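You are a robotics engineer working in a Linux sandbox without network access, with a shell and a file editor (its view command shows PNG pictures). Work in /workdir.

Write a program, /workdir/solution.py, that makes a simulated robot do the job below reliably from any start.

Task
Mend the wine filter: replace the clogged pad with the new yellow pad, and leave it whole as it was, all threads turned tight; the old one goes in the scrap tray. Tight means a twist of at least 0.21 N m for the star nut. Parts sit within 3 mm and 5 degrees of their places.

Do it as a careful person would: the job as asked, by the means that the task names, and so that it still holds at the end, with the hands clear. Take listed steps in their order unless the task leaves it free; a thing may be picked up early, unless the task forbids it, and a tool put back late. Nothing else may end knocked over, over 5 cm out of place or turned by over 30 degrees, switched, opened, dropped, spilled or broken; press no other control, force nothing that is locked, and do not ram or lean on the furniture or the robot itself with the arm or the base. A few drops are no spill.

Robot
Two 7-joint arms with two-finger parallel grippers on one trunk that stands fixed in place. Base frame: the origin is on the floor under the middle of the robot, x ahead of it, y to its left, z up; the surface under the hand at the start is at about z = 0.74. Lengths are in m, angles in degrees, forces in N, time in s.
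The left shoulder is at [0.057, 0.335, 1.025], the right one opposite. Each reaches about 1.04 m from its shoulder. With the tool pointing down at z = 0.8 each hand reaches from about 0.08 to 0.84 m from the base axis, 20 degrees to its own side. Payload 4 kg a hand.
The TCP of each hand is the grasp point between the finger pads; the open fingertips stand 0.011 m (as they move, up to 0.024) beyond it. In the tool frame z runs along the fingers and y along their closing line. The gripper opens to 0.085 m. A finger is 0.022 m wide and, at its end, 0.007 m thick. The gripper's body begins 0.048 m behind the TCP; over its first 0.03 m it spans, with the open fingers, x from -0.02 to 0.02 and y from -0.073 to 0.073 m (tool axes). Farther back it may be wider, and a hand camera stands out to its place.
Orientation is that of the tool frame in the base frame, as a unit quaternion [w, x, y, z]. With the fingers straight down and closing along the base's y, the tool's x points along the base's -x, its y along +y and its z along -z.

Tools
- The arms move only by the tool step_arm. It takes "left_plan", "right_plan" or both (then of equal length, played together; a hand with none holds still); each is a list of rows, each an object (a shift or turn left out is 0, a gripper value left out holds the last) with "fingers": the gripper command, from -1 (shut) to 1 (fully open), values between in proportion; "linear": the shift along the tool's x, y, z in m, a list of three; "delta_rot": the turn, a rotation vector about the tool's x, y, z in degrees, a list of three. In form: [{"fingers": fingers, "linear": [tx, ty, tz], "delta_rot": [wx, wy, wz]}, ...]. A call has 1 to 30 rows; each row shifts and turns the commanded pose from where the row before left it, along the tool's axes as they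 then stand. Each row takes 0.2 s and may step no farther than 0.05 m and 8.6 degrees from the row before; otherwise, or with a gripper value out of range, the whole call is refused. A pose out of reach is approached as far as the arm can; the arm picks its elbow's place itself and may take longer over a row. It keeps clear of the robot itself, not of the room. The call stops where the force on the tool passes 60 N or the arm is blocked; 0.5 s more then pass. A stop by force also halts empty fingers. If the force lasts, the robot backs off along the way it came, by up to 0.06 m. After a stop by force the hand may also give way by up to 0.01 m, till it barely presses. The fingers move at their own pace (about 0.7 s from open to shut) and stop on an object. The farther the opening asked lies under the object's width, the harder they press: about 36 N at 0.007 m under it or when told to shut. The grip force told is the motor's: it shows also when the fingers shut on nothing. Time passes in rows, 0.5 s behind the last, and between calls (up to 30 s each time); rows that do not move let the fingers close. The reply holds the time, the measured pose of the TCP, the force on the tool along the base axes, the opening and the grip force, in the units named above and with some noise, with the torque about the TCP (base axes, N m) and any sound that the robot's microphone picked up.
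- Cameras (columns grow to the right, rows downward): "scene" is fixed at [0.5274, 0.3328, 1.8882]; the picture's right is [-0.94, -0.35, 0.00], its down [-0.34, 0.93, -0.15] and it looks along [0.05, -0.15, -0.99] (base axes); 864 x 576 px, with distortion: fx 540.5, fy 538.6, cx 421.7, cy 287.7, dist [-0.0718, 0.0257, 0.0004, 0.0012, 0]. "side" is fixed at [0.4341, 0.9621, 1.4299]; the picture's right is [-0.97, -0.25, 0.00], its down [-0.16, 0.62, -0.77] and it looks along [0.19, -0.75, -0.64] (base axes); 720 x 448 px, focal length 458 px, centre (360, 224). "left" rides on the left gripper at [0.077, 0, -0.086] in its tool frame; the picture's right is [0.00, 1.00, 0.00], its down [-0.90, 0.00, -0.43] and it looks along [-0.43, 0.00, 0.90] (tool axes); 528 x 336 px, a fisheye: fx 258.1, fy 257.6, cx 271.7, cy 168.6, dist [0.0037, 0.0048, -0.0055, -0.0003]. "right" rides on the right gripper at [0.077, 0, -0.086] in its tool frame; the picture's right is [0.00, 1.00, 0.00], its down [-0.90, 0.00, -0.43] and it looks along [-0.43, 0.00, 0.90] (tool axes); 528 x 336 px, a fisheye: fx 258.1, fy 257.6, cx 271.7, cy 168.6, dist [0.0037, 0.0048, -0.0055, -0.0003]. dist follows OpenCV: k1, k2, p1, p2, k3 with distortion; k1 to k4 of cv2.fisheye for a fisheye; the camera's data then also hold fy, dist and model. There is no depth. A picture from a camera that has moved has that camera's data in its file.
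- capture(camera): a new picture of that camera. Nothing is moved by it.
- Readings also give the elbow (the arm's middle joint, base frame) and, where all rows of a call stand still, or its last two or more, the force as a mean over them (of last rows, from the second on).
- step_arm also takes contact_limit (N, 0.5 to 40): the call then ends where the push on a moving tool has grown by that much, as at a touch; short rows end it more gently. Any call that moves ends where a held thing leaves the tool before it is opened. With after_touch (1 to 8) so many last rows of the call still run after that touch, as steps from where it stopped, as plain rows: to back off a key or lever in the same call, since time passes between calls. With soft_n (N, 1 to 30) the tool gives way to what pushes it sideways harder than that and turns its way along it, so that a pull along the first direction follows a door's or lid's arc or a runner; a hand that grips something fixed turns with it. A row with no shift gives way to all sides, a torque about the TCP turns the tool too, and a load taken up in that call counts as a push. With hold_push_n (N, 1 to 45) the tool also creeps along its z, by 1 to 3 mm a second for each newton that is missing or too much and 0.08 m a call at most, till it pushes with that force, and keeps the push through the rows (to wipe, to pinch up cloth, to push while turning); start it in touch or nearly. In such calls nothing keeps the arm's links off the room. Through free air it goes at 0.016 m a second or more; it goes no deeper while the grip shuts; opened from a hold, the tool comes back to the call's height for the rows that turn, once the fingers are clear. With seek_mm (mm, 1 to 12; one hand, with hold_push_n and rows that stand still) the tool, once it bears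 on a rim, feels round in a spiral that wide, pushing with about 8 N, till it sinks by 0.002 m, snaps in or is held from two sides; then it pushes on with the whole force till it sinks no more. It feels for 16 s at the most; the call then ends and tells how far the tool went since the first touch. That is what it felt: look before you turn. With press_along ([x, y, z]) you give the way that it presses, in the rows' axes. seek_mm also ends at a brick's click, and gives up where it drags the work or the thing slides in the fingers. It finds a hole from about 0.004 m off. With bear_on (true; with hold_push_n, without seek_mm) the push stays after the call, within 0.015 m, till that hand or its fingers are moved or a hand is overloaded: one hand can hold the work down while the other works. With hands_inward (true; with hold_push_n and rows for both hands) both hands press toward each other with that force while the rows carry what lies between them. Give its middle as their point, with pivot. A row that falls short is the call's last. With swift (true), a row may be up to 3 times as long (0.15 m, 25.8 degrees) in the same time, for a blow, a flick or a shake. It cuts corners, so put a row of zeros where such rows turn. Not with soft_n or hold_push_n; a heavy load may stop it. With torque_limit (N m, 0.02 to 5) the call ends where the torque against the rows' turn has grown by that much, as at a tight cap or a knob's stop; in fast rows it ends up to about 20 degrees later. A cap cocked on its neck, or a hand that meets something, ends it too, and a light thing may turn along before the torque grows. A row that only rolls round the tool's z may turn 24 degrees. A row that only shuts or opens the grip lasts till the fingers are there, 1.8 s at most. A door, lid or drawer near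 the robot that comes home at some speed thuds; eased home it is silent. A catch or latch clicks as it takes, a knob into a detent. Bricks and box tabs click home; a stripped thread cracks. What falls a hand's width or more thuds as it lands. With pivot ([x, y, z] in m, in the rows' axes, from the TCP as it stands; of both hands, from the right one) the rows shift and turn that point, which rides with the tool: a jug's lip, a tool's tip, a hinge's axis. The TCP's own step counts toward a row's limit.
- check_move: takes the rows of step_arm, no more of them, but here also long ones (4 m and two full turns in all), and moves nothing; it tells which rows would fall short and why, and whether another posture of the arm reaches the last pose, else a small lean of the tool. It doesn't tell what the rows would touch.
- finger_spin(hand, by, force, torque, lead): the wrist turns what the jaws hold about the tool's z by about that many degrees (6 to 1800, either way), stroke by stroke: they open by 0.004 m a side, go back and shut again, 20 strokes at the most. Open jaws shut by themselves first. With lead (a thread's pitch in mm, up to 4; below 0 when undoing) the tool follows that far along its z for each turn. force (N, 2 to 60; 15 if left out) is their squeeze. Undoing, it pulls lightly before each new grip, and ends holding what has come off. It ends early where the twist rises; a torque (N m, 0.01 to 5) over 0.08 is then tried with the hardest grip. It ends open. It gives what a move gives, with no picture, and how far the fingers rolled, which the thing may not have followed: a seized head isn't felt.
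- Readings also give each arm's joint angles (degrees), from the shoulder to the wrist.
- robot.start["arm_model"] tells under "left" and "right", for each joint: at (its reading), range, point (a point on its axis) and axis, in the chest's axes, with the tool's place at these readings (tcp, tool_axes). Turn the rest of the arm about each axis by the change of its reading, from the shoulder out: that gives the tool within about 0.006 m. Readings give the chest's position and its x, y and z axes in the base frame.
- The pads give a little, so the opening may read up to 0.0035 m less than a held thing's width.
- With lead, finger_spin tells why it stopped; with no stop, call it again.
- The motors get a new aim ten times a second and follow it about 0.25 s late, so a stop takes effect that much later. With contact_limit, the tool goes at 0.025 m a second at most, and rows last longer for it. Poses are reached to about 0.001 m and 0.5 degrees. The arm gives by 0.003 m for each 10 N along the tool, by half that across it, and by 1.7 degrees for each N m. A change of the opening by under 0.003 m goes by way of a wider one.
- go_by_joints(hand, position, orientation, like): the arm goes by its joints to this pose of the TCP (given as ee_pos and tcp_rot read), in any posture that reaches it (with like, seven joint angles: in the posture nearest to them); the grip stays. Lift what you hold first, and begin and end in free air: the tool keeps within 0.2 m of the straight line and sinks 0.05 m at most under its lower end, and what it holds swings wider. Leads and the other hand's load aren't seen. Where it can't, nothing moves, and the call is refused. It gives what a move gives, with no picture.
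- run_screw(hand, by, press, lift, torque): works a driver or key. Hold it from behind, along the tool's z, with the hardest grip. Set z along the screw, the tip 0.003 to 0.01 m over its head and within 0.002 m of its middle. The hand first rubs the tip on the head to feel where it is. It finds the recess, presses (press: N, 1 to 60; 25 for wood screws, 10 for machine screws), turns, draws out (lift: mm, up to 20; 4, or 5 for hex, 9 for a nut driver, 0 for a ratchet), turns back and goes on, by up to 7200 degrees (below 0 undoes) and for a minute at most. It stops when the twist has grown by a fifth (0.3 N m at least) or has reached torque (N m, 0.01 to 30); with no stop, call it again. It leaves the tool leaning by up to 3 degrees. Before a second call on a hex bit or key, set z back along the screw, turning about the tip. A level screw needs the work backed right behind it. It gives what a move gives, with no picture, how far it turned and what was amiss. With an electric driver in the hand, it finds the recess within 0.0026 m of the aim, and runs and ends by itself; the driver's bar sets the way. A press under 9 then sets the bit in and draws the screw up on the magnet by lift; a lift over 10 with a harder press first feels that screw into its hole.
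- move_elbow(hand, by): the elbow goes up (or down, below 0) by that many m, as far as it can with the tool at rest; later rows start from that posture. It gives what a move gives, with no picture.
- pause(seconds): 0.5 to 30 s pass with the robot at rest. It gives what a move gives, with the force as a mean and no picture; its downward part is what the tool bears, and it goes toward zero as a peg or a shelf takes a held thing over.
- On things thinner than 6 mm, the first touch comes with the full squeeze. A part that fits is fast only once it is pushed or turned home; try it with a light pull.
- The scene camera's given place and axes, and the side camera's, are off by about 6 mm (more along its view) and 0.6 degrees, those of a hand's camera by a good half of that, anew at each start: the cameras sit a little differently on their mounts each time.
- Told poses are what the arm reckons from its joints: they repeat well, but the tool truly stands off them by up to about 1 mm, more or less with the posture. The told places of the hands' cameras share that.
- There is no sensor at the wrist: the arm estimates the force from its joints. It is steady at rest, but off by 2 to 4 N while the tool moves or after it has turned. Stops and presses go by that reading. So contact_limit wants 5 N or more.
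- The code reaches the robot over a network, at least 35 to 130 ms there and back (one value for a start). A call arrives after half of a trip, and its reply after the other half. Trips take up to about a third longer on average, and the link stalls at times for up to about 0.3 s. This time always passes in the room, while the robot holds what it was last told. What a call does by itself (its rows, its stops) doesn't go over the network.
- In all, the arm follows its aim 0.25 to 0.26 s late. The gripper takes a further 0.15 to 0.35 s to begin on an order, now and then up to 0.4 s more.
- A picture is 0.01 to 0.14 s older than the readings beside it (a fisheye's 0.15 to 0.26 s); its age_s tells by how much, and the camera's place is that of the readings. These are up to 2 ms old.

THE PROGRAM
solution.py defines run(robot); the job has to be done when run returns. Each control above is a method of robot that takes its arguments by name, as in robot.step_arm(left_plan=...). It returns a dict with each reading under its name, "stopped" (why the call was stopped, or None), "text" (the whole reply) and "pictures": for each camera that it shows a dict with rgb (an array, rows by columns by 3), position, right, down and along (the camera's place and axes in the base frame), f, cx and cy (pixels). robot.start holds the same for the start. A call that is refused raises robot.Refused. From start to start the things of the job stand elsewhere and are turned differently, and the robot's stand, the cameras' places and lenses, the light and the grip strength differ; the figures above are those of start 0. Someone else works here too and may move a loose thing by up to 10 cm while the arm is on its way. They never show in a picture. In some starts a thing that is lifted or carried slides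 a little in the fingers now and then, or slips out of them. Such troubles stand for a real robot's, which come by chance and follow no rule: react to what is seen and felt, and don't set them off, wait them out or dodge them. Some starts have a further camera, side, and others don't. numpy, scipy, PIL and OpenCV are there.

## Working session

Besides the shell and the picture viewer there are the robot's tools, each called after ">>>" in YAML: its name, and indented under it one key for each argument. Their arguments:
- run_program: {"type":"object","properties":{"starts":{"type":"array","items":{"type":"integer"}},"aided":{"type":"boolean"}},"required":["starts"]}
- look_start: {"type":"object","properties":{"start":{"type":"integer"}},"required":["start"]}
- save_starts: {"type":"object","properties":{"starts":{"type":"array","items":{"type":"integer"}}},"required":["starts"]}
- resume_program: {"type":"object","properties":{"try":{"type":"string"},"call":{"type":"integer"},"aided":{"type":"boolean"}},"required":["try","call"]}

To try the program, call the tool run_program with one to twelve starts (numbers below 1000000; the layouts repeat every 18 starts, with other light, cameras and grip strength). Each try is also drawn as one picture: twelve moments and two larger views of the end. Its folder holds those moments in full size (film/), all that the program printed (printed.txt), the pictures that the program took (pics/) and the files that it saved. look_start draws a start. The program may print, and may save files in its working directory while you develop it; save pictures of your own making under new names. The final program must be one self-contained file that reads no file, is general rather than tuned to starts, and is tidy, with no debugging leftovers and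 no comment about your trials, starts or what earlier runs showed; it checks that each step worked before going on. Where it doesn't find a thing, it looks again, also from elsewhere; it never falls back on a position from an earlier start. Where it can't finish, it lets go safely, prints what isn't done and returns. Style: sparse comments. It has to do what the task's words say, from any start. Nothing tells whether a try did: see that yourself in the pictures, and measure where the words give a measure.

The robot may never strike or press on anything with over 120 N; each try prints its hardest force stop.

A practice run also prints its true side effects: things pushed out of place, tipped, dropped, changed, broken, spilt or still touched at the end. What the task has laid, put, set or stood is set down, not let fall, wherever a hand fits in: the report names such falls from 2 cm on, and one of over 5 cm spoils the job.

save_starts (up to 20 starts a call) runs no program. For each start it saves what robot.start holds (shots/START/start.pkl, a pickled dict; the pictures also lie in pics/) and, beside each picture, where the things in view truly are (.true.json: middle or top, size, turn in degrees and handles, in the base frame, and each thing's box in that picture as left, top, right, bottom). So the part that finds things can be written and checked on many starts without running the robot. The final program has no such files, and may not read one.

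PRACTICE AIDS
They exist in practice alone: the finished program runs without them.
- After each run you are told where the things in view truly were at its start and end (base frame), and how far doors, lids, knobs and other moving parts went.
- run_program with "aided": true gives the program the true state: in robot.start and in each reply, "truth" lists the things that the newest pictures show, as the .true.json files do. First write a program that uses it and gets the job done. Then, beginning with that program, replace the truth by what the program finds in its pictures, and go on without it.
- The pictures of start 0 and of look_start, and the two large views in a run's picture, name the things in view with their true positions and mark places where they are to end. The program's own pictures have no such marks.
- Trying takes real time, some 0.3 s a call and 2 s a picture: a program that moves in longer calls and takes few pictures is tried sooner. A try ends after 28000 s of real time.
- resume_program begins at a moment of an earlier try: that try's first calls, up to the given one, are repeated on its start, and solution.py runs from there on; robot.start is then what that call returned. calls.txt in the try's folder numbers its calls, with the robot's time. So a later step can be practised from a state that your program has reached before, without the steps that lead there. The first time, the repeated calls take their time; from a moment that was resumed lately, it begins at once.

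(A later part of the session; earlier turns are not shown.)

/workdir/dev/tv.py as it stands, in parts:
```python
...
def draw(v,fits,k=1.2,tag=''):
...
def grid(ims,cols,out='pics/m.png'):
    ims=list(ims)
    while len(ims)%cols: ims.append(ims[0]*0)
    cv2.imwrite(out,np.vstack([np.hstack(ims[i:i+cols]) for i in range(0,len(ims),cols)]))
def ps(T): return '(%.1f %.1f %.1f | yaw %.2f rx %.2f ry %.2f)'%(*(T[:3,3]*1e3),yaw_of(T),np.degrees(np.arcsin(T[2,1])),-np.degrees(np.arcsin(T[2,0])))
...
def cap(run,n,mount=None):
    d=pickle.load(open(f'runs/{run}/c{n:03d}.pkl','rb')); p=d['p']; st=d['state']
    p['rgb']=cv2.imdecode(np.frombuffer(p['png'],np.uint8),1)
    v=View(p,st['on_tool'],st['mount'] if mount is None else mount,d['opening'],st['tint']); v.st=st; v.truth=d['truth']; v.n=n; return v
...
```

```bash
cd /workdir && sed -n 140,175p runs/013_start4/log.txt | cut -c1-250; echo ======; sed -n 329,460p runs/013_start7/log.txt | cut -c1-230
```

```text
STAGE 3 take off the head at call 123
  #124 move<travel<pick t300/474 (680.2 144.5 926.8|148.57 t0.1) j7 33 F[0.4 0.8 1.5] T0.03 w41.3/0  
  #125 rest<look<pick<put_aside t301/474 (679.6 144.5 926.8|148.53 t0.1) j7 34 F[0.5 1.7 0.4] T0.05 w41.3/0  
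  #126 capture
    spot filter head (658.2 157.1 796.0|58.99 t0.0) n99 sh1.00 exp (658.4 157.5 796.0|58.94 t0.0) [([0.657, 0.158, 0.832], -121.0, 0)]
  #127 move<travel<take t302/477 (658.1 157.2 886.7|148.53 t0.1) j7 39 F[-0.6  1.3  0. ] T0.03 w44.3/0  
  #128 move<settle<take t302/477 (658.1 157.4 887.1|148.53 t0.1) j7 39 F[0.8 1.7 0.1] T0.03 w44.3/0  
  #129 move<settle<take t303/478 (658.0 157.3 886.9|149.04 t0.1) j7 38 F[-0.7  2.1  1.9] T0.00 w44.3/0  
  #130 move<lower<take t306/480 (658.2 156.5 841.4|149.15 t0.1) j7 40 F[ 2.  -1.9 -0.6] T0.02 w44.3/0  
  #131 grip<take<pick t307/483 (658.5 156.9 842.1|149.04 t0.1) j7 40 F[-0.8 -3.2 -0.5] T-0.01 w30.0/36  
  #132 move<take<pick t309/485 (658.7 155.9 877.7|149.04 t0.2) j7 38 F[ 1.4 -2.1 -1.7] T-0.05 w23.2/2  
  #133 rest<look<take<pick t310/487 (658.7 156.4 877.7|149.04 t0.0) j7 38 F[ 1.6 -2.6  0.6] T-0.04 w10.0/36  
  #134 move<travel<survey t312/489 (658.3 155.5 989.8|149.04 t0.1) j7 33 F[ 1.1  1.8 -4.8] T-0.07 w10.0/36  
  #135 rest<look<survey<locate t313/490 (658.3 155.6 989.8|149.04 t0.0) j7 33 F[ 1.3  1.7 -4.8] T-0.06 w10.0/36  
  #136 capture
    spot filter head (619.3 -75.8 808.1|83.20 t1.4) n69 sh0.67 exp False [([0.657, 0.157, 0.944], -121.0, 1)]
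  #137 move<travel<locate t317/496 (605.9 -52.9 937.7|173.01 t1.2) j7 -14 F[ 1.  -2.7 -5.3] T-0.02 w10.0/36  
  #138 rest<look<locate<pick t318/497 (606.3 -53.1 938.5|173.01 t1.2) j7 -14 F[ 0.9 -0.1 -4.4] T-0.02 w10.0/36  
  #139 capture
    spot filter head (657.2 156.2 785.0|58.82 t0.6) n78 sh0.64 exp (619.3 -75.8 808.1|83.20 t1.4) [([0.604, -0.051, 0.893], -98.0, 1)]
  #140 move<travel<locate t322/503 (678.6 142.1 915.1|149.04 t0.8) j7 34 F[ 0.8 -1.7 -7.1] T-0.02 w10.0/35  
  #141 rest<look<locate<pick t323/504 (678.6 142.0 915.1|149.04 t0.8) j7 34 F[ 0.3 -1.7 -7.5] T-0.03 w10.0/36  
  #142 capture
    spot filter head False exp (657.2 156.2 785.0|58.82 t0.6) [([0.677, 0.144, 0.87], -121.0, 2)]
  #143 move<travel<survey t325/508 (658.1 155.4 988.8|149.04 t0.3) j7 33 F[-0.1 -1.5 -4.6] T0.06 w10.0/36  
  #144 rest<look<survey<locate t326/509 (658.2 155.4 989.0|149.04 t0.3) j7 33 F[-0.5 -2.6 -4.6] T0.04 w10.0/36  
  #145 capture
    spot filter head (615.9 -78.0 799.0|82.53 t9.1) n80 sh0.73 exp False [([0.657, 0.157, 0.944], -121.0, 1)]
  #146 move<travel<locate t330/516 (575.9 -33.4 924.2|172.94 t9.2) j7 -13 F[ 1.5 -2.7 -4.8] T-0.12 w10.0/36  
  #147 rest<look<locate<pick t331/518 (576.1 -33.4 925.1|172.94 t9.1) j7 -13 F[-0.3 -2.5 -4.1] T-0.14 w10.0/36  
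  #148 capture
    spot filter head (658.6 155.2 787.8|57.52 t2.7) n60 sh0.69 exp (615.9 -78.0 799.0|82.53 t9.1) [([0.568, -0.03, 0.88], -98.0, 8)]
  #149 move<travel<locate t334/522 (678.6 139.8 918.7|147.45 t2.5) j7 35 F[ 0.2 -1.  -4.8] T0.03 w10.0/36  
  #150 rest<look<locate<pick t335/523 (678.7 140.1 918.3|147.68 t2.5) j7 35 F[ 0.5 -0.4 -5.8] T0.02 w10.0/36  
  #151 capture
    spot filter head False exp (658.6 155.2 787.8|57.52 t2.7) [([0.679, 0.142, 0.873], -123.0, 4)]
======
STAGE 10 fit the head at call 273
  #274 move<travel<locate t476/653 (376.1 139.2 872.1|-179.89 t0.4) j7 9 F[ 1.8  2.2 -1.7] T-0.12 w41.5/0  
  #275 rest<look<locate<pick t477/654 (376.4 139.4 871.8|179.89 t0.3) j7 9 F[ 2.3  2.5 -1.3] T-0.09 w41.5/0  
  #276 capture
    spot filter head (353.3 139.5 740.0|90.28 t0.0) n99 sh1.00 exp (352.1 139.6 740.0|90.00 t0.0) [([0.353, 0.14, 0.776], -89.0, 0)]
  #277 move<travel<take t479/656 (351.9 140.1 831.5|-179.77 t0.0) j7 14 F[ 4.6  4.2 -1.4] T-0.05 w43.9/0  
  #278 move<settle<take t480/657 (352.0 140.1 831.6|-179.77 t0.0) j7 14 F[ 4.7  4.  -1.3] T-0.03 w43.9/0  
  #279 move<settle<take t480/657 (353.7 139.4 831.8|-179.77 t0.0) j7 14 F[ 2.3  3.8 -0.9] T-0.10 w43.9/0  
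  #280 move<lower<take t483/659 (353.2 139.1 786.4|-179.77 t0.0) j7 20 F[-0.8 -0.8  0.7] T-0.16 w43.9/0  
  #281 grip<take<pick t485/661 (353.1 139.3 786.5|-179.66 t0.1) j7 20 F[-1.3  0.3 -0.2] T-0.20 w30.0/35  
  #282 move<take<pick t486/663 (353.6 138.6 811.5|-179.77 t0.1) j7 17 F[ 0.3 -1.9  1.2] T-0.18 w17.3/2  
  #283 rest<look<take<pick t487/664 (353.2 138.9 811.7|-179.77 t0.0) j7 17 F[ 0.8 -2.2  0.7] T-0.20 w13.9/35  
  #284 move<travel<survey t489/666 (398.7 139.4 990.4|-179.66 t0.2) j7 -0 F[-0.4 -1.  -3. ] T-0.17 w13.9/35  
  #285 rest<look<survey<locate t490/667 (399.2 138.8 990.6|-179.66 t0.1) j7 -0 F[ 0.5 -0.2 -4.6] T-0.17 w13.9/35  
  #286 capture
    spot filter head False exp False [([0.398, 0.139, 0.955], -89.0, 1)]
  #287 move<travel<survey t492/673 (429.9 199.0 990.1|-179.77 t0.0) j7 8 F[ 0.3 -2.  -4.7] T-0.15 w13.9/34  
  #288 rest<look<survey<locate t494/674 (429.4 199.8 990.1|179.77 t0.1) j7 9 F[ 0.1  0.5 -4.5] T-0.04 w13.9/34  
  #289 capture
    spot filter head False exp False [([0.429, 0.2, 0.955], -90.0, 1)]
  #290 move<travel<survey t498/681 (449.9 49.0 989.9|90.00 t0.2) j7 72 F[-1.  -0.6 -4.5] T-0.27 w13.9/35  
  #291 rest<look<survey<locate t499/683 (449.4 49.5 990.5|90.16 t0.4) j7 72 F[-1.  -0.2 -3.6] T-0.21 w13.9/35  
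  #292 capture
    spot filter head False exp False [([0.45, 0.051, 0.955], -179.0, 1)]
  #293 move<travel<survey t504/691 (579.5 148.9 990.4|179.66 t0.1) j7 7 F[ 1.4 -1.3 -3.2] T-0.11 w13.9/34  
  #294 rest<look<survey<locate t505/692 (579.9 150.0 990.0|-179.89 t0.1) j7 7 F[ 0.9 -0.5 -4.1] T-0.11 w13.9/35  
  #295 capture
    spot filter head False exp False [([0.579, 0.15, 0.955], -89.0, 1)]
  #296 move<travel<survey t509/699 (429.0 -100.8 989.7|170.02 t0.2) j7 -14 F[ 0.2 -1.3 -5.3] T-0.05 w10.0/35  
  #297 rest<look<survey<locate t510/700 (429.1 -100.5 990.4|170.02 t0.1) j7 -14 F[ 1.  -1.2 -4.6] T-0.06 w10.0/34  
  #298 capture
    spot filter head (598.8 127.4 776.9|57.56 t10.6) n50 sh0.69 exp False [([0.429, -0.1, 0.95], -99.0, 0)]
  #299 move<travel<locate t513/709 (611.7 109.7 909.8|146.58 t10.3) j7 33 F[-0.1 -2.6 -3.4] T-0.08 w10.0/35  
  #300 rest<look<locate<pick t514/711 (611.5 109.3 909.7|146.47 t10.4) j7 33 F[-1.  -2.4 -3.2] T-0.18 w10.0/34  
  #301 capture
    spot filter head False exp (598.8 127.4 776.9|57.56 t10.6) [([0.617, 0.114, 0.87], -121.0, 9)]
  #302 move<travel<survey t517/717 (598.3 127.3 990.5|146.65 t0.3) j7 34 F[ 0.1 -1.3 -3.9] T-0.03 w10.0/35  
  #303 rest<look<survey<locate t518/719 (598.3 127.4 990.4|146.65 t0.3) j7 34 F[-0.1 -1.3 -3.4] T-0.02 w10.0/35  
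  #304 capture
    spot filter head False exp False [([0.597, 0.128, 0.95], -122.0, 1)]
  #305 move<travel<survey t521/724 (579.9 149.4 990.1|179.66 t0.4) j7 7 F[ 0.  -1.6 -5.8] T-0.10 w10.0/35  
  #306 rest<look<survey<locate t522/726 (579.8 149.2 989.7|180.00 t0.1) j7 7 F[ 0.9 -0.9 -4.6] T-0.24 w10.0/35  
  #307 capture
    spot filter head False exp False [([0.579, 0.149, 0.95], -88.0, 1)]
  #308 move<travel<survey t526/733 (449.7 49.8 989.5|90.16 t0.1) j7 72 F[ 0.  -0.5 -5.8] T-0.23 w10.0/35  
  #309 rest<look<survey<locate t528/735 (449.5 49.4 990.4|90.16 t0.0) j7 72 F[-1.1 -0.6 -4.7] T-0.30 w10.0/35  
  #310 capture
    spot filter head False exp False [([0.449, 0.051, 0.95], -178.0, 1)]
  #311 move<travel<survey t532/744 (429.6 199.3 990.0|180.00 t0.0) j7 9 F[-0.9 -0.9 -4.9] T-0.15 w10.0/35  
  #312 rest<look<survey<locate t533/746 (429.8 199.1 990.0|179.89 t0.0) j7 9 F[-0.8 -2.  -5.4] T-0.06 w10.0/35  
  #313 capture
    spot filter head False exp False [([0.429, 0.199, 0.95], -88.0, 1)]
  #314 move<travel<survey t537/753 (679.6 299.4 989.7|179.89 t0.1) j7 16 F[ 0.2  1.  -5. ] T-0.04 w10.0/35  
  #315 rest<look<survey<locate t538/754 (679.5 299.5 990.4|179.89 t0.1) j7 16 F[ 0.4  0.4 -5.1] T-0.02 w10.0/35  
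  #316 capture
    spot filter head False exp False [([0.678, 0.3, 0.95], -88.0, 1)]
  #317 move<travel<survey t542/762 (499.1 349.3 990.1|-109.95 t0.3) j7 -29 F[-0.4 -1.7 -5.6] T-0.29 w10.0/35  
  #318 rest<look<survey<locate t543/763 (499.4 349.4 990.0|-109.95 t0.3) j7 -29 F[-0.5 -1.4 -5.2] T-0.26 w10.0/35  
  #319 capture
    spot filter head (850.5 172.6 746.2|76.71 t4.3) n79 sh0.65 exp False [([0.5, 0.348, 0.949], -16.0, 1)]
  #320 move<travel<locate t552/776 (696.6 214.6 889.3|10.52 t3.7) j7 166 F[-1.9 -2.8 -3.7] T-0.01 w10.0/35  
  #321 move<travel<locate t554/778 (716.3 202.0 879.1|-13.39 t4.2) j7 176 F[-3.7 -4.9 -2.7] T-0.34 w10.0/35  
  #322 rest<look<locate<pick t555/780 (715.6 201.4 878.9|-13.63 t4.2) j7 176 F[-2.1 -4.4 -4. ] T-0.12 w10.0/35  
  #323 capture
    spot filter head (712.1 199.5 801.9|79.90 t3.3) n93 sh0.97 exp (850.5 172.6 746.2|76.71 t4.3) [([0.714, 0.2, 0.838], 80.0, 4)]
  #324 move<travel<locate t561/792 (708.1 202.1 931.8|169.51 t3.3) j7 0 F[-0.3 -1.2 -4.8] T-0.18 w10.0/34  
  #325 rest<look<locate<pick t562/793 (708.0 201.9 932.3|169.51 t3.3) j7 1 F[ 0.2 -0.5 -4.6] T-0.17 w10.0/35  
  #326 capture
    spot filter head False exp (712.1 199.5 801.9|79.90 t3.3) [([0.704, 0.201, 0.891], -97.0, 4)]
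  #327 move<travel<survey t564/798 (679.0 198.8 989.1|169.67 t0.2) j7 -1 F[-0.1  0.3 -5.8] T-0.13 w10.0/34  
  #328 rest<look<survey<locate t566/800 (679.7 198.6 990.4|169.67 t0.1) j7 -1 F[-0.7 -0.1 -4. ] T-0.09 w10.0/35  
  #329 capture
    spot filter head False exp False [([0.678, 0.199, 0.949], -96.0, 1)]
  #330 move<travel<survey t568/805 (679.6 299.1 990.5|179.77 t0.1) j7 -1 F[ 0.4  0.1 -4.4] T-0.09 w10.0/35  
  #331 rest<look<survey<locate t569/806 (679.7 299.3 990.1|179.77 t0.1) j7 -1 F[-0.3 -0.3 -4.3] T-0.14 w10.0/35  
  #332 capture
    spot filter head False exp False [([0.678, 0.299, 0.949], -86.0, 1)]
  #333 move<travel<survey t573/812 (579.9 150.3 990.6|179.66 t0.1) j7 -17 F[-0.6 -0.3 -3.6] T-0.12 w10.0/35  
  #334 rest<look<survey<locate t574/813 (579.9 150.2 990.2|179.66 t0.1) j7 -17 F[-0.5  0.2 -4.1] T-0.10 w10.0/35  
  #335 capture
    spot filter head False exp False [([0.578, 0.15, 0.949], -86.0, 1)]
  #336 move<travel<survey t579/820 (500.0 350.0 989.7|-110.36 t0.1) j7 -59 F[-1.6 -0.7 -5.1] T-0.07 w10.0/35  
  #337 rest<look<survey<locate t580/822 (500.0 350.0 989.7|-110.36 t0.1) j7 -59 F[-1.6 -0.8 -5. ] T-0.11 w10.0/34  
  #338 capture
    spot filter head False exp False [([0.5, 0.348, 0.949], -16.0, 0)]
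  #339 move<travel<survey t584/830 (429.9 199.2 989.2|179.89 t0.1) j7 -18 F[ 1.9 -0.8 -5.1] T-0.27 w10.0/35  
  #340 rest<look<survey<locate t585/831 (430.1 199.5 989.3|180.00 t0.1) j7 -18 F[ 2.3 -1.2 -5.5] T-0.31 w10.0/34  
  #341 capture
    spot filter head False exp False [([0.428, 0.199, 0.948], -86.0, 1)]
  #342 move<travel<survey t588/839 (600.5 469.0 988.9|179.89 t0.2) j7 18 F[ 1.   0.2 -4.6] T-0.10 w10.0/35  
  #343 rest<look<survey<locate t590/840 (600.2 469.1 989.3|180.00 t0.2) j7 18 F[ 1.4  0.1 -4.2] T-0.11 w10.0/35  
  #344 capture
    spot filter head (590.7 109.7 774.0|57.57 t16.2) n63 sh0.60 exp False [([0.594, 0.469, 0.948], -86.0, 1)]
  #345 move<travel<locate t594/847 (612.8 122.5 912.6|150.07 t15.8) j7 21 F[-0.2 -0.5 -2.6] T-0.08 w0.0/28 stopped in row 10 (left hand): the held thing left the tool; the commanded pose is now the measured one ['stopped in row 10
  #346 move<travel<locate t594/848 (615.3 111.7 906.0|149.26 t15.7) j7 21 F[ 0.  -0.6 -2.2] T-0.19 w0.0/28  
  #347 rest<look<locate<pick t596/848 (615.2 111.8 906.3|149.37 t15.7) j7 21 F[ 0.1 -0.3 -2.1] T-0.26 w0.0/28  
  #348 capture
    spot filter head False exp (590.7 109.7 774.0|57.57 t16.2) [([0.482, 0.184, 0.776], -120.0, 0)]
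  #349 move<travel<survey t598/852 (591.2 111.7 989.8|149.73 t0.4) j7 8 F[ 2.6  0.3 -0.9] T0.02 w0.0/28  
  #350 rest<look<survey<locate t599/853 (591.4 111.2 990.0|149.73 t0.4) j7 8 F[ 2.  -0.7 -0.6] T-0.08 w0.0/28  
  #351 capture
    spot filter head (483.4 185.4 740.0|59.54 t0.0) n84 sh0.99 exp False [([0.482, 0.184, 0.776], -120.0, 0)]
  #352 move<travel<locate t602/857 (504.9 174.1 871.1|149.73 t0.4) j7 10 F[ 1.2 -1.1 -1.2] T-0.04 w0.0/28  
  #353 rest<look<locate<pick t603/858 (505.4 174.0 871.3|149.73 t0.4) j7 10 F[ 0.7 -0.8 -1.9] T-0.07 w0.0/28  
  #354 capture
    spot filter head (483.1 183.9 740.0|59.47 t0.0) n103 sh1.00 exp (483.4 185.4 740.0|59.54 t0.0) [([0.482, 0.184, 0.776], -120.0, 0)]
  #355 move<travel<take t605/862 (483.4 186.0 831.1|149.62 t0.5) j7 10 F[ 0.6  0.3 -0.3] T-0.17 w43.9/0  
  #356 move<settle<take t606/863 (483.5 185.9 831.1|149.62 t0.5) j7 10 F[ 0.9 -0.1  0. ] T-0.13 w43.9/0  
  #357 move<settle<take t607/863 (483.2 184.3 831.1|149.62 t0.3) j7 11 F[ 0.9 -1.7 -0.4] T-0.21 w43.9/0  
  #358 move<lower<take t610/865 (483.6 184.2 785.9|149.62 t0.2) j7 10 F[-1.9  1.5  1.8] T0.07 w43.7/0  
  #359 grip<take<pick t611/866 (483.8 184.2 786.0|149.62 t0.3) j7 10 F[1.  2.1 1.1] T0.15 w30.0/34  
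  #360 move<take<pick t614/870 (483.6 184.5 878.5|149.62 t0.3) j7 10 F[ 0.3  1.3 -3.2] T-0.25 w30.0/35  
  #361 rest<look<take<pick t615/871 (483.1 184.3 878.1|149.62 t0.3) j7 10 F[-0.2  0.9 -3.5] T-0.24 w30.0/35  
  #362 capture
    refit filter head [ 0.73  1.03  0.31  0.41  0.15 -0.33] n73 sh0.89  (483.2 184.5 832.3|59.30 t0.1) [([0.482, 0.185, 0.869], -120.0, 0)]
  #363 move<travel<locate t617/875 (586.3 123.0 881.5|151.62 t0.5) j7 7 F[ 0.9 -0.6  1.9] T0.06 w0.0/25  
  #364 move<travel<survey t618/878 (587.1 123.7 916.3|151.62 t1.3) j7 7 F[-1.   2.   4.3] T-0.02 w0.0/28 stopped in row 3 (left hand): the held thing left the tool; the commanded pose is now the measured one ['stopped in row 3 (le
  #365 move<travel<survey t619/878 (585.4 124.4 985.1|151.18 t0.5) j7 7 F[0.2 0.4 1.9] T0.21 w0.0/28  
  #366 rest<look<survey<locate t620/879 (585.5 124.5 983.9|151.18 t0.7) j7 7 F[-1.1  0.7  2.4] T0.17 w0.0/28  
  #367 capture
    spot filter head (572.3 130.8 795.0|60.92 t0.5) n121 sh0.99 exp False [([0.572, 0.131, 0.832], -119.0, 0)]
  #368 move<travel<locate t623/884 (592.7 119.0 920.7|150.68 t0.4) j7 7 F[0.5 1.9 2.9] T0.17 w0.0/28  
  #369 rest<look<locate<pick t624/885 (592.5 119.3 920.6|150.68 t0.4) j7 7 F[0.2 2.5 1.8] T0.08 w0.0/28  
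  #370 capture
    spot filter head (572.3 130.6 795.0|60.78 t0.5) n100 sh0.98 exp (572.3 130.8 795.0|60.92 t0.5) [([0.572, 0.131, 0.832], -119.0, 0)]
  #371 move<travel<take t627/889 (570.4 130.0 880.0|150.68 t0.5) j7 7 F[-0.4  0.9  2. ] T0.26 w43.9/0  
  #372 move<settle<take t628/890 (570.3 130.0 879.9|150.68 t0.5) j7 7 F[-0.6  0.8  2.6] T0.22 w43.9/0  
  #373 move<settle<take t628/890 (571.7 130.3 883.7|150.68 t0.5) j7 7 F[-2.3  0.8  1.1] T0.10 w43.9/0  
  #374 move<settle<take t629/891 (571.5 130.5 884.6|150.70 t0.3) j7 7 F[-1.8  1.   1. ] T-0.10 w43.9/0  
  #375 move<lower<take t632/893 (571.7 130.8 839.7|150.70 t0.3) j7 7 F[-1.4  0.6  1.1] T0.29 w43.7/0  
  #376 grip<take<pick t634/896 (572.1 130.5 840.7|150.67 t0.7) j7 7 F[ 1.2 -0.8  2.2] T0.18 w30.0/35  
  #377 move<take<pick t636/899 (571.4 131.0 878.5|150.67 t0.6) j7 7 F[ 1.  -0.2 -3.9] T0.03 w30.0/35  
```

```bash
cd /workdir && sed -n 200,262p runs/013_start6/log.txt | cut -c1-230; grep -l "w20.3/0 stopped\|w19.6/0 stopped" runs/*/log.txt; grep -h "refit" runs/013_start*/log.txt | cut -c1-100 | awk '{k=$2" "$3; print}' | sort | awk 'NR%3==0' | head -70
```

```text
  #172 move<travel<set_down t357/551 (382.5 -31.4 793.3|90.49 t0.3) j7 57 F[ 0.4  1.3 -0.6] T-0.01 w42.0/43  
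  #173 rest<look<set_down<put_aside t358/552 (382.3 -31.2 792.9|90.40 t0.1) j7 57 F[ 0.2  0.7 -0.7] T0.00 w42.0/42  
  #174 capture
    refit red plate [-0.29  0.18 -3.41  0.01 -3.38 -0.48] n59 sh1.00  (382.2 -109.7 765.6|89.99 t3.3) [([0.382, -0.11, 0.771], -90.0, 3)]
  #175 move<set_down<put_aside t359/555 (381.7 -30.4 777.0|90.73 t3.6) j7 62 F[0.9 2.3 0.4] T-0.01 w42.0/43  
  #176 move<lower<set_down t361/556 (382.1 -30.4 763.9|90.81 t3.5) j7 62 F[ 0.2 -2.1  0.5] T-0.03 w42.0/42 stopped in row 4 (left hand): the force on the tool changed by as much as was asked; the commanded pose now li ["stopped in
  #177 grip<release<set_down t362/557 (382.1 -30.4 763.9|90.81 t3.5) j7 62 F[ 0.3 -1.9  0. ] T0.05 w55.7/0  
  #178 slide<release<set_down t363/558 (382.3 -28.0 809.0|90.80 t3.7) j7 60 F[ 0.6 -1.6  0.5] T0.02 w55.7/0  
STAGE 6 put the clogged pad in the scrap tray at call 178
  #179 move<travel<pick t366/561 (675.6 180.2 881.6|87.08 t0.2) j7 87 F[-0.6 -1.6 -2.2] T0.04 w55.7/0  
  #180 rest<look<pick<put_aside t367/561 (675.4 180.3 882.1|87.08 t0.1) j7 87 F[-0.8 -0.3 -2.4] T-0.01 w55.7/0  
  #181 capture
    spot clogged pad (670.9 108.5 776.0|86.85 t0.0) n94 sh1.00 exp (671.5 108.5 776.0|87.03 t0.0) [([0.671, 0.108, 0.778], -93.0, 0)]
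  #182 move<travel<take t368/564 (676.3 205.1 827.2|87.08 t0.2) j7 91 F[ 0.1 -1.9  0.8] T0.07 w42.3/0  
  #183 move<settle<take t369/564 (676.7 205.1 827.0|87.08 t0.1) j7 91 F[ 0.1 -1.5  0.4] T0.01 w42.3/0  
  #184 move<lower<take t371/566 (676.8 205.9 796.8|87.08 t0.1) j7 92 F[ 0.1 -0.2 -0.3] T-0.03 w42.3/0  
  #185 grip<take<pick t373/568 (676.9 205.9 797.3|87.08 t0.1) j7 92 F[0.2 0.2 0.1] T0.05 w28.0/42  
  #186 move<take<pick t375/571 (676.6 205.6 853.9|87.08 t0.2) j7 90 F[ 0.9  0.1 -0.1] T-0.07 w28.0/43  
  #187 rest<look<take<pick t376/572 (676.8 205.7 853.3|87.08 t0.3) j7 90 F[0.6 0.2 0.2] T-0.06 w28.0/42  
  #188 capture
    refit clogged pad [-0.92  0.69  0.27 -0.28 -0.39 -0.69] n59 sh0.98  (670.5 107.6 832.4|86.51 t0.6) [([0.671, 0.108, 0.834], -93.0, 0)]
  #189 move<travel<locate t378/575 (595.8 151.1 913.8|130.31 t0.3) j7 46 F[-0.3 -1.6  3. ] T-0.05 w0.0/32 stopped in row 7 (left hand): the held thing left the tool; the commanded pose is now the measured one ['stopped in row 7 (l
  #190 move<travel<survey t379/576 (659.1 77.8 988.2|129.95 t0.1) j7 35 F[ 2.2  0.3 -0.8] T0.03 w0.0/32  
  #191 rest<look<survey<locate t380/577 (659.1 77.7 987.9|129.95 t0.1) j7 35 F[1.7 0.5 0.1] T0.08 w0.0/32  
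  #192 capture
    spot clogged pad (662.1 117.2 795.3|101.18 t19.3) n126 sh0.93 exp False [([0.661, 0.117, 0.796], -79.0, 19)]
  #193 move<travel<locate t384/583 (649.9 192.6 875.9|100.82 t19.1) j7 91 F[-0.3 -1.8  0.5] T0.00 w0.0/32  
  #194 rest<look<locate<pick t385/584 (650.0 193.0 876.0|100.90 t19.1) j7 91 F[-0.4 -0.8  0.5] T0.06 w0.0/33  
  #195 capture
    spot clogged pad (661.4 117.3 794.1|101.12 t19.1) n95 sh0.97 exp (662.1 117.2 795.3|101.18 t19.3) [([0.661, 0.117, 0.796], -79.0, 19)]
  #196 move<travel<take t388/588 (646.1 226.7 810.4|100.81 t19.2) j7 98 F[-0.6  0.3 -1.1] T-0.06 w41.7/0  
  #197 move<settle<take t388/589 (646.2 226.6 810.8|100.79 t19.1) j7 98 F[-0.3  0.  -1.1] T-0.13 w42.0/0  
  #198 move<settle<take t389/589 (646.0 225.0 811.6|100.74 t19.2) j7 98 F[-0.2  1.  -0.8] T-0.01 w41.7/0  
  #199 move<settle<take t390/590 (645.2 224.5 811.2|101.31 t19.1) j7 98 F[ 0.3  1.5 -0.5] T-0.01 w41.7/0  
  #200 move<lower<take t392/592 (644.5 214.8 784.3|101.20 t19.3) j7 98 F[-1.  -0.4  2.5] T0.00 w42.0/0  
  #201 grip<take<pick t393/594 (645.8 216.0 785.1|101.34 t19.0) j7 98 F[-0.1  1.7  4. ] T0.03 w28.0/43  
  #202 move<take<pick t396/598 (645.0 214.6 856.7|101.42 t18.6) j7 94 F[-1.6 -1.4 -0.9] T0.05 w28.0/43  
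  #203 rest<look<take<pick t397/599 (644.3 214.9 857.2|101.25 t18.6) j7 94 F[-1.2 -1.7 -1. ] T0.08 w28.0/43  
  #204 capture
    refit clogged pad [-0.53  1.23 -1.72 -1.22 -0.13 -1.11] n60 sh1.00  (659.8 116.8 865.6|100.25 t18.3) [([0.66, 0.117, 0.867], -79.0, 19)]
  #205 move<travel<locate t400/604 (502.6 92.2 978.8|-180.00 t0.3) j7 -9 F[ 1.8 -0.5  1.3] T0.07 w28.0/43  
  #206 rest<look<locate<goal t402/605 (502.9 92.4 979.1|180.00 t0.3) j7 -9 F[ 1.5 -0.3  1.2] T0.06 w28.0/42  
  #207 capture
    refit clogged pad [-0.43  0.91 -1.58 -0.38  0.15 -0.76] n61 sh1.00  (600.0 90.8 956.9|179.26 t0.5) [([0.599, 0.091, 0.957], -1.0, 1)]
    spot scrap tray (553.4 -175.6 740.0|76.08 t0.0) n69 sh1.00 exp (553.1 -177.0 740.0|76.15 t0.0) [([0.554, -0.174, 0.751], -104.0, 0)]
  #208 move<travel<set_down t405/611 (577.5 -80.9 795.9|77.09 t0.4) j7 71 F[ 0.6 -3.4 -0.5] T-0.03 w28.0/43  
  #209 rest<look<set_down<put_aside t406/612 (577.1 -80.5 795.5|77.09 t0.5) j7 71 F[ 0.4 -2.8 -1.4] T-0.11 w28.0/42  
  #210 capture
    refit clogged pad [-0.63  0.87 -1.31 -0.5  -0.21 -0.73] n59 sh0.97  (553.7 -175.3 772.9|76.44 t0.5) [([0.554, -0.175, 0.774], -103.0, 0)]
  #211 move<set_down<put_aside t407/614 (578.0 -80.3 778.5|77.09 t0.4) j7 72 F[-1.6 -2.1 -1.9] T-0.12 w28.0/42  
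  #212 move<lower<set_down t409/616 (577.8 -81.1 768.3|77.09 t0.4) j7 72 F[-0.3  1.   0.8] T0.12 w28.0/43 stopped in row 4 (left hand): the force on the tool changed by as much as was asked; the commanded pose now li ["stopped in 
  #213 move<lower<set_down t410/618 (577.3 -80.4 767.9|77.09 t0.4) j7 72 F[-0.6  0.1  1. ] T-0.03 w28.0/42 stopped in row 2 (left hand): the force on the tool changed by as much as was asked; the commanded pose now li ["stopped in
  #214 grip<release<set_down t412/619 (577.3 -80.4 767.8|77.09 t0.4) j7 72 F[-0.6 -0.2  0.3] T-0.06 w40.9/0  
  #215 slide<release<set_down t413/620 (577.5 -80.4 813.2|77.09 t0.4) j7 72 F[1.1 1.6 0.4] T-0.12 w40.9/0  
STAGE 7 fit the yellow pad at call 215
  #216 move<travel<locate t416/622 (529.8 463.5 869.0|99.41 t0.3) j7 111 F[1.4 0.4 0.5] T-0.05 w40.9/0  
  #217 rest<look<locate<pick t417/624 (529.5 463.5 869.5|99.41 t0.3) j7 110 F[1.9 1.1 0.8] T-0.02 w40.9/0  
  #218 capture
    spot yellow pad (540.6 392.8 762.0|99.03 t0.0) n94 sh0.99 exp (541.7 392.3 762.0|99.21 t0.0) [([0.541, 0.392, 0.764], -81.0, 0)]
  #219 move<travel<take t419/626 (525.1 489.2 814.6|98.92 t0.4) j7 115 F[ 2.3  0.5 -0.4] T-0.02 w41.7/0  
  #220 move<settle<take t420/627 (525.0 489.2 814.6|98.92 t0.4) j7 115 F[ 2.5  0.5 -0.7] T-0.03 w41.7/0  
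  #221 move<settle<take t421/628 (525.3 488.5 813.2|99.24 t0.2) j7 115 F[ 2.7  1.1 -0.2] T-0.05 w41.7/0  
  #222 move<lower<take t422/629 (524.9 488.4 783.2|99.24 t0.2) j7 116 F[-1.1  0.5  0.6] T0.12 w41.7/0  
runs/010_start0/log.txt
runs/010_start5/log.txt
    refit clogged pad [ 0.12 -0.69  1.95  0.03 -0.56  0.49] n57 sh0.98  (570.2 -207.3 773.5|88.14 t0
    refit clogged pad [ 0.46  0.79  1.01 -0.05 -0.12 -0.37] n59 sh1.00  (656.8 171.7 832.6|68.79 t0.
    refit clogged pad [ 1.72 -0.05 -5.25  0.5  -4.4  -0.11] n60 sh1.00  (581.6 -124.2 771.6|102.87 t
    refit clogged pad [-0.    0.81 -0.32  0.36 -0.67 -0.65] n59 sh1.00  (548.6 -189.3 775.6|92.62 t0
    refit clogged pad [-0.34  0.47  0.41  0.42 -0.3   0.03] n61 sh1.00  (674.5 116.7 959.4|179.96 t0
    refit clogged pad [-0.43  0.91 -1.58 -0.38  0.15 -0.76] n61 sh1.00  (600.0 90.8 956.9|179.26 t0.
    refit clogged pad [-0.63  0.87 -1.31 -0.5  -0.21 -0.73] n59 sh0.97  (553.7 -175.3 772.9|76.44 t0
    refit clogged pad [-0.86 -0.04  0.75 -0.22  0.07  0.2 ] n60 sh0.97  (692.2 148.0 832.2|83.96 t0.
    refit clogged pad [-0.92  0.69  0.27 -0.28 -0.39 -0.69] n59 sh0.98  (670.5 107.6 832.4|86.51 t0.
    refit filter head [ -3.82   8.52 -10.04  10.52  -5.42  -2.29] n11 sh0.14 KEPT (588.2 122.9 832.8
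    refit filter head [ -3.82   8.52 -10.04  10.52  -5.42  -2.29] n15 sh0.19 KEPT (593.7 115.8 822.5
    refit filter head [ -3.82   8.52 -10.04  10.52  -5.42  -2.29] n33 sh0.41 KEPT (596.0 116.6 824.3
    refit filter head [ -3.82   8.52 -10.04  10.52  -5.42  -2.29] n37 sh0.46 KEPT (596.2 117.4 825.4
    refit filter head [ 0.07 -1.75  1.31 -0.04  0.27 -0.4 ] n75 sh0.91  (643.1 92.2 835.1|81.73 t0.6
    refit filter head [ 0.17 -1.96  0.46 -0.11 -0.1  -0.23] n78 sh0.91  (654.8 90.9 833.6|81.31 t0.3
    refit filter head [ 0.32 -0.48 -0.01 -0.27 -0.17 -0.18] n77 sh0.93  (392.0 110.7 771.3|89.60 t0.
    refit filter head [ 0.36 -0.96  2.31  0.25  0.43  0.02] n78 sh0.95  (670.7 106.7 810.8|86.59 t0.
    refit filter head [ 0.4  -0.73  2.19 -0.25  0.6   0.15] n79 sh0.94  (669.6 108.0 821.9|85.90 t0.
    refit filter head [ 0.5  -0.67  2.19 -0.1   0.52  0.08] n80 sh0.95  (668.8 108.4 821.5|85.90 t0.
    refit filter head [ 0.57 -1.68  0.22 -0.13  0.03 -0.22] n88 sh0.93  (411.9 249.7 765.6|89.94 t0.
    refit filter head [ 0.64 -0.7   2.03 -0.34  0.1   0.14] n78 sh0.94  (659.9 108.7 834.7|87.13 t0.
    refit filter head [ 0.72 -0.71  2.08 -0.38  0.22  0.21] n74 sh0.89  (392.4 109.8 766.5|90.17 t0.
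    refit filter head [-0.01  0.83  1.59  0.23  0.01 -0.12] n77 sh0.95  (657.0 170.4 810.6|68.81 t0.
    refit filter head [-0.06  0.36  0.28  0.29 -0.12  0.1 ] n9 sh0.11 KEPT (571.7 130.3 832.5|60.81 
    refit filter head [-0.19 -1.    0.37  0.16 -0.13 -0.19] n75 sh0.89  (412.4 200.8 765.6|89.68 t0.
    refit filter head [-0.3  -0.43 -0.16 -0.13  0.02  0.17] n73 sh0.88  (411.5 201.1 770.2|89.81 t0.
    refit filter head [-0.37  1.14  1.21  0.17  0.38  0.13] n72 sh0.88  (393.6 99.7 766.1|90.01 t0.1
    refit filter head [-0.64  0.38 -0.46  0.2  -0.13  0.01] n78 sh0.94  (431.7 231.3 770.2|90.14 t0.
    refit filter head [-0.7   0.24 -0.5   0.08 -0.2   0.02] n76 sh0.92  (711.8 194.3 831.6|84.77 t0.
    refit first star nut [ 0.11  0.75  1.29 -0.48  0.09 -0.29] n25 sh1.00  (566.7 260.5 772.1|84.63 
    refit first star nut [ 0.31 -0.4   0.83  0.13  0.66  0.4 ] n23 sh0.96  (712.2 229.1 835.3|6.99 t
    refit first star nut [ 0.51  0.01  1.52 -0.29  0.12  0.09] n25 sh1.00  (525.5 259.3 765.9|128.98
    refit first star nut [-0.06  0.04  1.38  0.17  0.74  0.14] n25 sh1.00  (664.4 159.2 836.0|-38.47
    refit first star nut [-0.19  0.23 -0.39 -0.01  0.02  0.18] n25 sh0.96  (694.5 217.7 834.1|-0.74 
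    refit first star nut [-0.26 -0.44 -0.16  0.04  0.49  0.01] n24 sh0.96  (674.2 177.8 834.4|-33.40
    refit first star nut [-0.37  0.78 -0.15 -0.1  -0.01  0.04] n25 sh1.00  (566.2 261.4 765.1|85.71 
    refit first star nut [-0.52  0.22 -0.1  -0.2   0.73  0.09] n24 sh0.96  (700.1 217.9 830.7|-11.76
    refit first star nut [-0.6  -0.15  0.04 -0.19 -0.19  0.81] n26 sh1.00  (514.8 192.2 766.0|82.93 
    refit first star nut [-0.8  -0.16  0.45 -0.14 -0.3   0.8 ] n25 sh0.96  (663.6 159.0 831.8|-11.47
    refit first star nut [-0.92 -0.45  1.71  0.15  0.59 -0.1 ] n22 sh0.96  (515.5 180.8 766.4|87.50 
    refit first star nut [-1.22 -0.44  1.84  0.19  1.01  0.01] n23 sh1.00  (673.6 179.1 831.9|-10.14
    refit red plate [ 0.1  -0.39  0.63  0.01 -0.62  0.06] n59 sh1.00  (402.3 -111.1 771.2|90.11 t0.5
    refit red plate [ 0.12  0.17  0.84  0.17 -0.2  -0.37] n57 sh0.98  (596.4 180.3 835.2|66.55 t0.4)
    refit red plate [ 0.19  0.73  0.59  0.83 -0.06 -0.23] n60 sh1.00  (609.7 187.1 831.4|83.94 t0.7)
    refit red plate [ 0.45  0.42 -0.93  0.18 -0.7  -0.61] n59 sh1.00  (595.0 117.8 831.8|60.43 t0.6)
    refit red plate [ 0.59  0.58  1.07  0.27 -0.31 -0.03] n59 sh1.00  (523.6 174.3 834.4|84.00 t0.5)
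    refit red plate [ 0.67 -0.2   0.99 -0.1  -0.64 -0.14] n59 sh1.00  (402.2 -109.5 766.3|89.71 t0.5
    refit red plate [ 0.79  0.4   1.61 -0.38  0.05 -0.1 ] n57 sh1.00  (350.3 436.8 766.3|89.64 t0.5)
    refit red plate [ 0.84  0.43  1.56 -0.36  0.05 -0.13] n57 sh1.00  (657.8 171.6 810.6|68.56 t0.0)
    refit red plate [-0.22  0.8   0.53  0.53 -0.38 -0.22] n59 sh1.00  (341.9 340.1 768.5|90.20 t1.0)
    refit red plate [-0.43  0.41  0.14  0.01  0.33 -0.03] n56 sh0.92  (692.3 148.2 831.8|83.73 t0.4)
    refit red plate [-0.86  0.59  0.47  0.12 -0.4   0.15] n60 sh1.00  (473.0 -10.4 769.6|89.97 t0.3)
    refit red plate [-1.13  0.    1.23 -0.11  0.04  0.24] n60 sh0.98  (693.8 149.4 810.2|83.59 t0.1)
    refit red plate [-1.25 -0.03  1.19 -0.07 -0.09  0.29] n61 sh1.00  (606.3 139.4 834.2|83.67 t0.2)
    refit red plate [-1.32 -0.67  2.13 -0.14 -0.1   0.51] n58 sh1.00  (324.9 -133.3 766.1|87.24 t0.5
    refit red plate [-1.41 -0.05  1.32 -0.06 -0.13  0.25] n61 sh1.00  (461.6 -49.3 765.6|90.01 t0.2)
    refit second star nut [ 0.05 -0.32  1.71  0.33  0.72 -0.21] n20 sh0.83  (655.9 101.3 835.1|6.11 
    refit second star nut [ 0.31 -0.33  0.47  0.26  0.43  0.08] n21 sh0.88  (561.6 57.4 834.7|1.10 t
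    refit second star nut [ 0.68 -0.44 -1.82  0.22  0.86 -0.  ] n25 sh1.00  (515.4 40.6 772.8|86.81 
    refit second star nut [-0.13 -0.02  1.15 -0.57  0.22  0.23] n24 sh1.00  (546.9 19.5 769.1|129.23
    refit second star nut [-0.29 -0.05  0.74 -0.19 -0.57  0.41] n24 sh0.92  (644.4 21.8 835.8|-38.13
    refit second star nut [-0.43 -0.28  1.17  0.14  0.14 -0.06] n23 sh0.96  (664.9 36.8 835.8|-34.02
    refit second star nut [-1.12  0.11  0.93 -0.44  0.38  0.18] n24 sh0.96  (525.5 29.8 769.6|119.13
    refit white pad [ 0.22 -0.56  1.31  0.1   0.12  0.42] n46 sh0.78  (742.7 466.9 787.1|-85.70 t0.2
    refit white pad [ 0.44 -0.7  -0.41  0.25 -0.55  0.21] n59 sh1.00  (508.9 142.7 835.7|60.57 t0.3)
    refit white pad [ 0.51 -0.63 -0.42  0.41 -0.46  0.17] n59 sh1.00  (683.6 412.8 786.7|81.47 t0.4)
    refit white pad [-0.05 -0.32  1.54  0.29 -0.31  0.06] n60 sh1.00  (726.1 450.5 787.8|93.91 t0.5)
    refit white pad [-0.06  0.48  1.64  0.51 -0.21 -0.2 ] n45 sh0.76  (656.1 172.3 831.9|-111.02 t0.
    refit white pad [-0.09 -0.18  1.38  0.07 -0.5  -0.05] n60 sh1.00  (683.7 165.0 811.0|66.18 t0.2)
    refit white pad [-0.18  0.32  1.07  0.61  0.06  0.06] n60 sh0.98  (525.0 175.5 835.2|83.67 t0.3)
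```

```bash
cd /workdir && sed -n 460,500p runs/013_start7/log.txt | cut -c1-230; cat > dev/t13.py <<'E'
from tv import *
ims=[]
for run,n in (('013_start7',370),('013_start7',379),('013_start7',382),('013_start7',286),('013_start7',298),('013_start4',136)):
    try: v=cap(run,n)
    except Exception as e: print(n,e); continue
    fits=[]
    ims.append(draw(v,fits,tag=f'{run} {n}'))
    print(n,[ (t['centre'],t['yaw'],t['tilt']) for t in v.truth if t['name']=='filter head'], ps(v.tool))
grid(ims,3)
E
python3 dev/t13.py; ls runs/013_start7/c3[5-9]*
```

```text
  #377 move<take<pick t636/899 (571.4 131.0 878.5|150.67 t0.6) j7 7 F[ 1.  -0.2 -3.9] T0.03 w30.0/35  
  #378 rest<look<take<pick t637/900 (571.3 131.1 878.4|150.67 t0.6) j7 7 F[ 0.6 -0.5 -4.5] T0.04 w30.0/35  
  #379 capture
    refit filter head [-0.06  0.36  0.28  0.29 -0.12  0.1 ] n9 sh0.11 KEPT (571.7 130.3 832.5|60.81 t0.6) [([0.572, 0.131, 0.847], -119.0, 0)]
  #380 move<travel<locate t638/902 (583.6 124.4 880.3|150.68 t0.2) j7 7 F[-0.9  2.3 -5.3] T0.05 w30.0/35  
  #381 rest<look<locate<fit_on_studs t639/903 (583.6 124.4 880.2|150.68 t0.2) j7 7 F[-0.6  2.5 -4.4] T-0.01 w30.0/35  
  #382 capture
    refit filter head [ -3.82   8.52 -10.04  10.52  -5.42  -2.29] n49 sh0.60  (574.7 124.3 824.1|57.89 t11.6) [([0.581, 0.126, 0.849], -119.0, 19)]
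    spot filter base (595.6 118.1 740.0|61.00 t0.0) n67 sh1.00 exp (594.6 118.1 740.0|60.82 t0.0) [([0.583, 0.125, 0.78], -119.0, 0)]
  #383 move<travel<fit_on_studs t640/907 (595.6 128.3 887.9|154.36 t11.5) j7 12 F[-2.9  0.7 -4.8] T0.25 w30.0/34  
  #384 move<settle<fit_on_studs t641/908 (597.0 127.5 882.6|154.25 t12.0) j7 12 F[-2.3  0.2 -0.4] T0.31 w29.5/35  
  #385 move<settle<fit_on_studs t642/910 (597.2 127.4 882.4|154.25 t12.0) j7 12 F[-3.1  0.7  1.3] T0.27 w29.5/35  
  #386 move<settle<fit_on_studs t643/911 (597.9 126.9 882.0|154.15 t12.1) j7 12 F[-3.4  1.3  4.6] T0.27 w29.5/35  
  #387 move<fit_on_studs t644/913 (599.2 126.0 881.0|153.92 t12.1) j7 12 F[ 0.5 -1.5 -3.5] T0.34 w29.3/35 stopped in row 4 (left hand): the force on the tool changed by as much as was asked; the commanded pose now li ["stopped in 
  #388 rest<look<fit_on_studs t645/915 (598.7 127.4 881.4|153.57 t12.1) j7 13 F[ 0.1 -1.9 -2.1] T0.10 w29.3/35  
  #389 capture
    refit filter head [ -3.82   8.52 -10.04  10.52  -5.42  -2.29] n37 sh0.46 KEPT (596.2 117.4 825.4|60.61 t0.3) [([0.597, 0.125, 0.852], -107.0, 21)]
  #390 slide<fit_on_studs t647/919 (596.5 131.4 904.8|153.40 t11.7) j7 13 F[ 0.1 -1.8 -5.2] T-0.01 w29.3/35  
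  #391 move<travel<locate t648/920 (590.4 132.2 888.6|153.29 t11.7) j7 13 F[ 1.8 -0.5 -4.8] T-0.03 w29.3/35  
  #392 rest<look<locate<fit_on_studs t649/921 (590.4 132.3 888.2|153.29 t11.7) j7 13 F[ 1.4  0.3 -4.3] T0.08 w29.3/35  
  #393 capture
    refit filter head [ -3.82   8.52 -10.04  10.52  -5.42  -2.29] n15 sh0.19 KEPT (587.9 122.5 832.0|60.54 t0.3) [([0.588, 0.13, 0.858], -107.0, 21)]
    spot filter base (595.7 118.4 740.0|60.91 t0.0) n61 sh1.00 exp (595.6 118.1 740.0|61.00 t0.0) [([0.583, 0.125, 0.78], -119.0, 0)]
  #394 move<travel<fit_on_studs t650/923 (598.9 128.3 887.7|153.29 t11.6) j7 12 F[ 0.2 -0.6 -3.7] T0.19 w29.3/35  
  #395 move<settle<fit_on_studs t651/924 (599.8 128.1 881.1|153.56 t11.6) j7 13 F[ 0.3 -1.2 -0.1] T0.43 w29.3/35  
  #396 move<settle<fit_on_studs t652/927 (599.4 128.3 881.0|153.56 t12.0) j7 13 F[ 0.7 -0.3  1.7] T0.48 w29.3/35  
  #397 move<settle<fit_on_studs t652/928 (596.6 125.3 879.4|153.05 t11.9) j7 13 F[-0.4 -2.5 -0.8] T0.30 w29.3/34  
  #398 move<fit_on_studs t654/930 (596.1 125.4 878.8|153.04 t11.8) j7 13 F[-1.3 -1.6 -1.5] T0.15 w29.3/35 stopped in row 3 (left hand): the force on the tool changed by as much as was asked; the commanded pose now li ["stopped in 
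  #399 rest<look<fit_on_studs t655/931 (596.2 125.5 878.9|153.05 t11.9) j7 13 F[-2.5 -1.8 -1.4] T0.18 w29.3/35  
  #400 capture
    refit filter head [ -3.82   8.52 -10.04  10.52  -5.42  -2.29] n15 sh0.19 KEPT (593.7 115.8 822.5|60.21 t0.4) [([0.594, 0.123, 0.849], -107.0, 18)]
  #401 slide<fit_on_studs t656/935 (595.0 131.1 903.3|153.05 t11.6) j7 13 F[ 0.4 -0.5 -5.3] T-0.07 w29.3/35  
  #402 move<travel<locate t657/936 (590.5 132.6 888.8|153.63 t11.7) j7 12 F[-1.2  0.3 -5.5] T0.22 w29.3/35  
  #403 rest<look<locate<fit_on_studs t658/937 (590.6 132.6 888.8|153.63 t11.7) j7 12 F[-0.6  0.3 -5.7] T0.24 w29.3/35  
  #404 capture
    refit filter head [ -3.82   8.52 -10.04  10.52  -5.42  -2.29] n11 sh0.14 KEPT (588.2 122.9 832.8|60.83 t0.5) [([0.589, 0.131, 0.858], -106.0, 16)]
    spot filter base (595.6 117.9 740.0|60.92 t0.0) n61 sh1.00 exp (595.7 118.4 740.0|60.91 t0.0) [([0.583, 0.125, 0.78], -119.0, 0)]
  #405 move<travel<fit_on_studs t659/939 (597.9 127.9 887.7|153.62 t11.5) j7 12 F[-0.6  0.3 -4.5] T0.15 w29.3/36  
  #406 move<settle<fit_on_studs t660/941 (598.3 128.9 881.4|153.88 t11.6) j7 12 F[-2.4  1.1 -1.4] T0.43 w29.3/35  
  #407 move<settle<fit_on_studs t660/942 (598.7 128.4 881.2|154.13 t11.5) j7 12 F[-3.9  3.3  0. ] T0.50 w29.3/35  
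  #408 move<settle<fit_on_studs t661/943 (598.5 126.2 880.0|154.12 t11.7) j7 12 F[-3.8  1.6  0.3] T0.54 w29.3/34  
370 [([0.572, 0.131, 0.832], -119.0, 0)] (592.4 118.1 920.3 | yaw -29.27 rx -0.47 ry -0.09)
379 [([0.572, 0.131, 0.847], -119.0, 0)] (571.5 130.0 878.2 | yaw -29.29 rx -0.42 ry -0.53)
382 [([0.581, 0.126, 0.849], -119.0, 19)] (584.0 123.6 880.2 | yaw -29.34 rx 0.16 ry -0.14)
286 [([0.398, 0.139, 0.955], -89.0, 1)] (399.7 137.7 990.4 | yaw 0.28 rx -0.12 ry -0.08)
298 [([0.429, -0.1, 0.95], -99.0, 0)] (429.5 -101.5 990.4 | yaw -9.98 rx -0.14 ry -0.10)
136 [([0.657, 0.157, 0.944], -121.0, 1)] (659.7 155.3 989.7 | yaw -30.96 rx -0.27 ry -0.06)
runs/013_start7/c351.pkl
runs/013_start7/c354.pkl
runs/013_start7/c362.pkl
runs/013_start7/c367.pkl
runs/013_start7/c370.pkl
runs/013_start7/c379.pkl
runs/013_start7/c382.pkl
runs/013_start7/c389.pkl
runs/013_start7/c393.pkl
```

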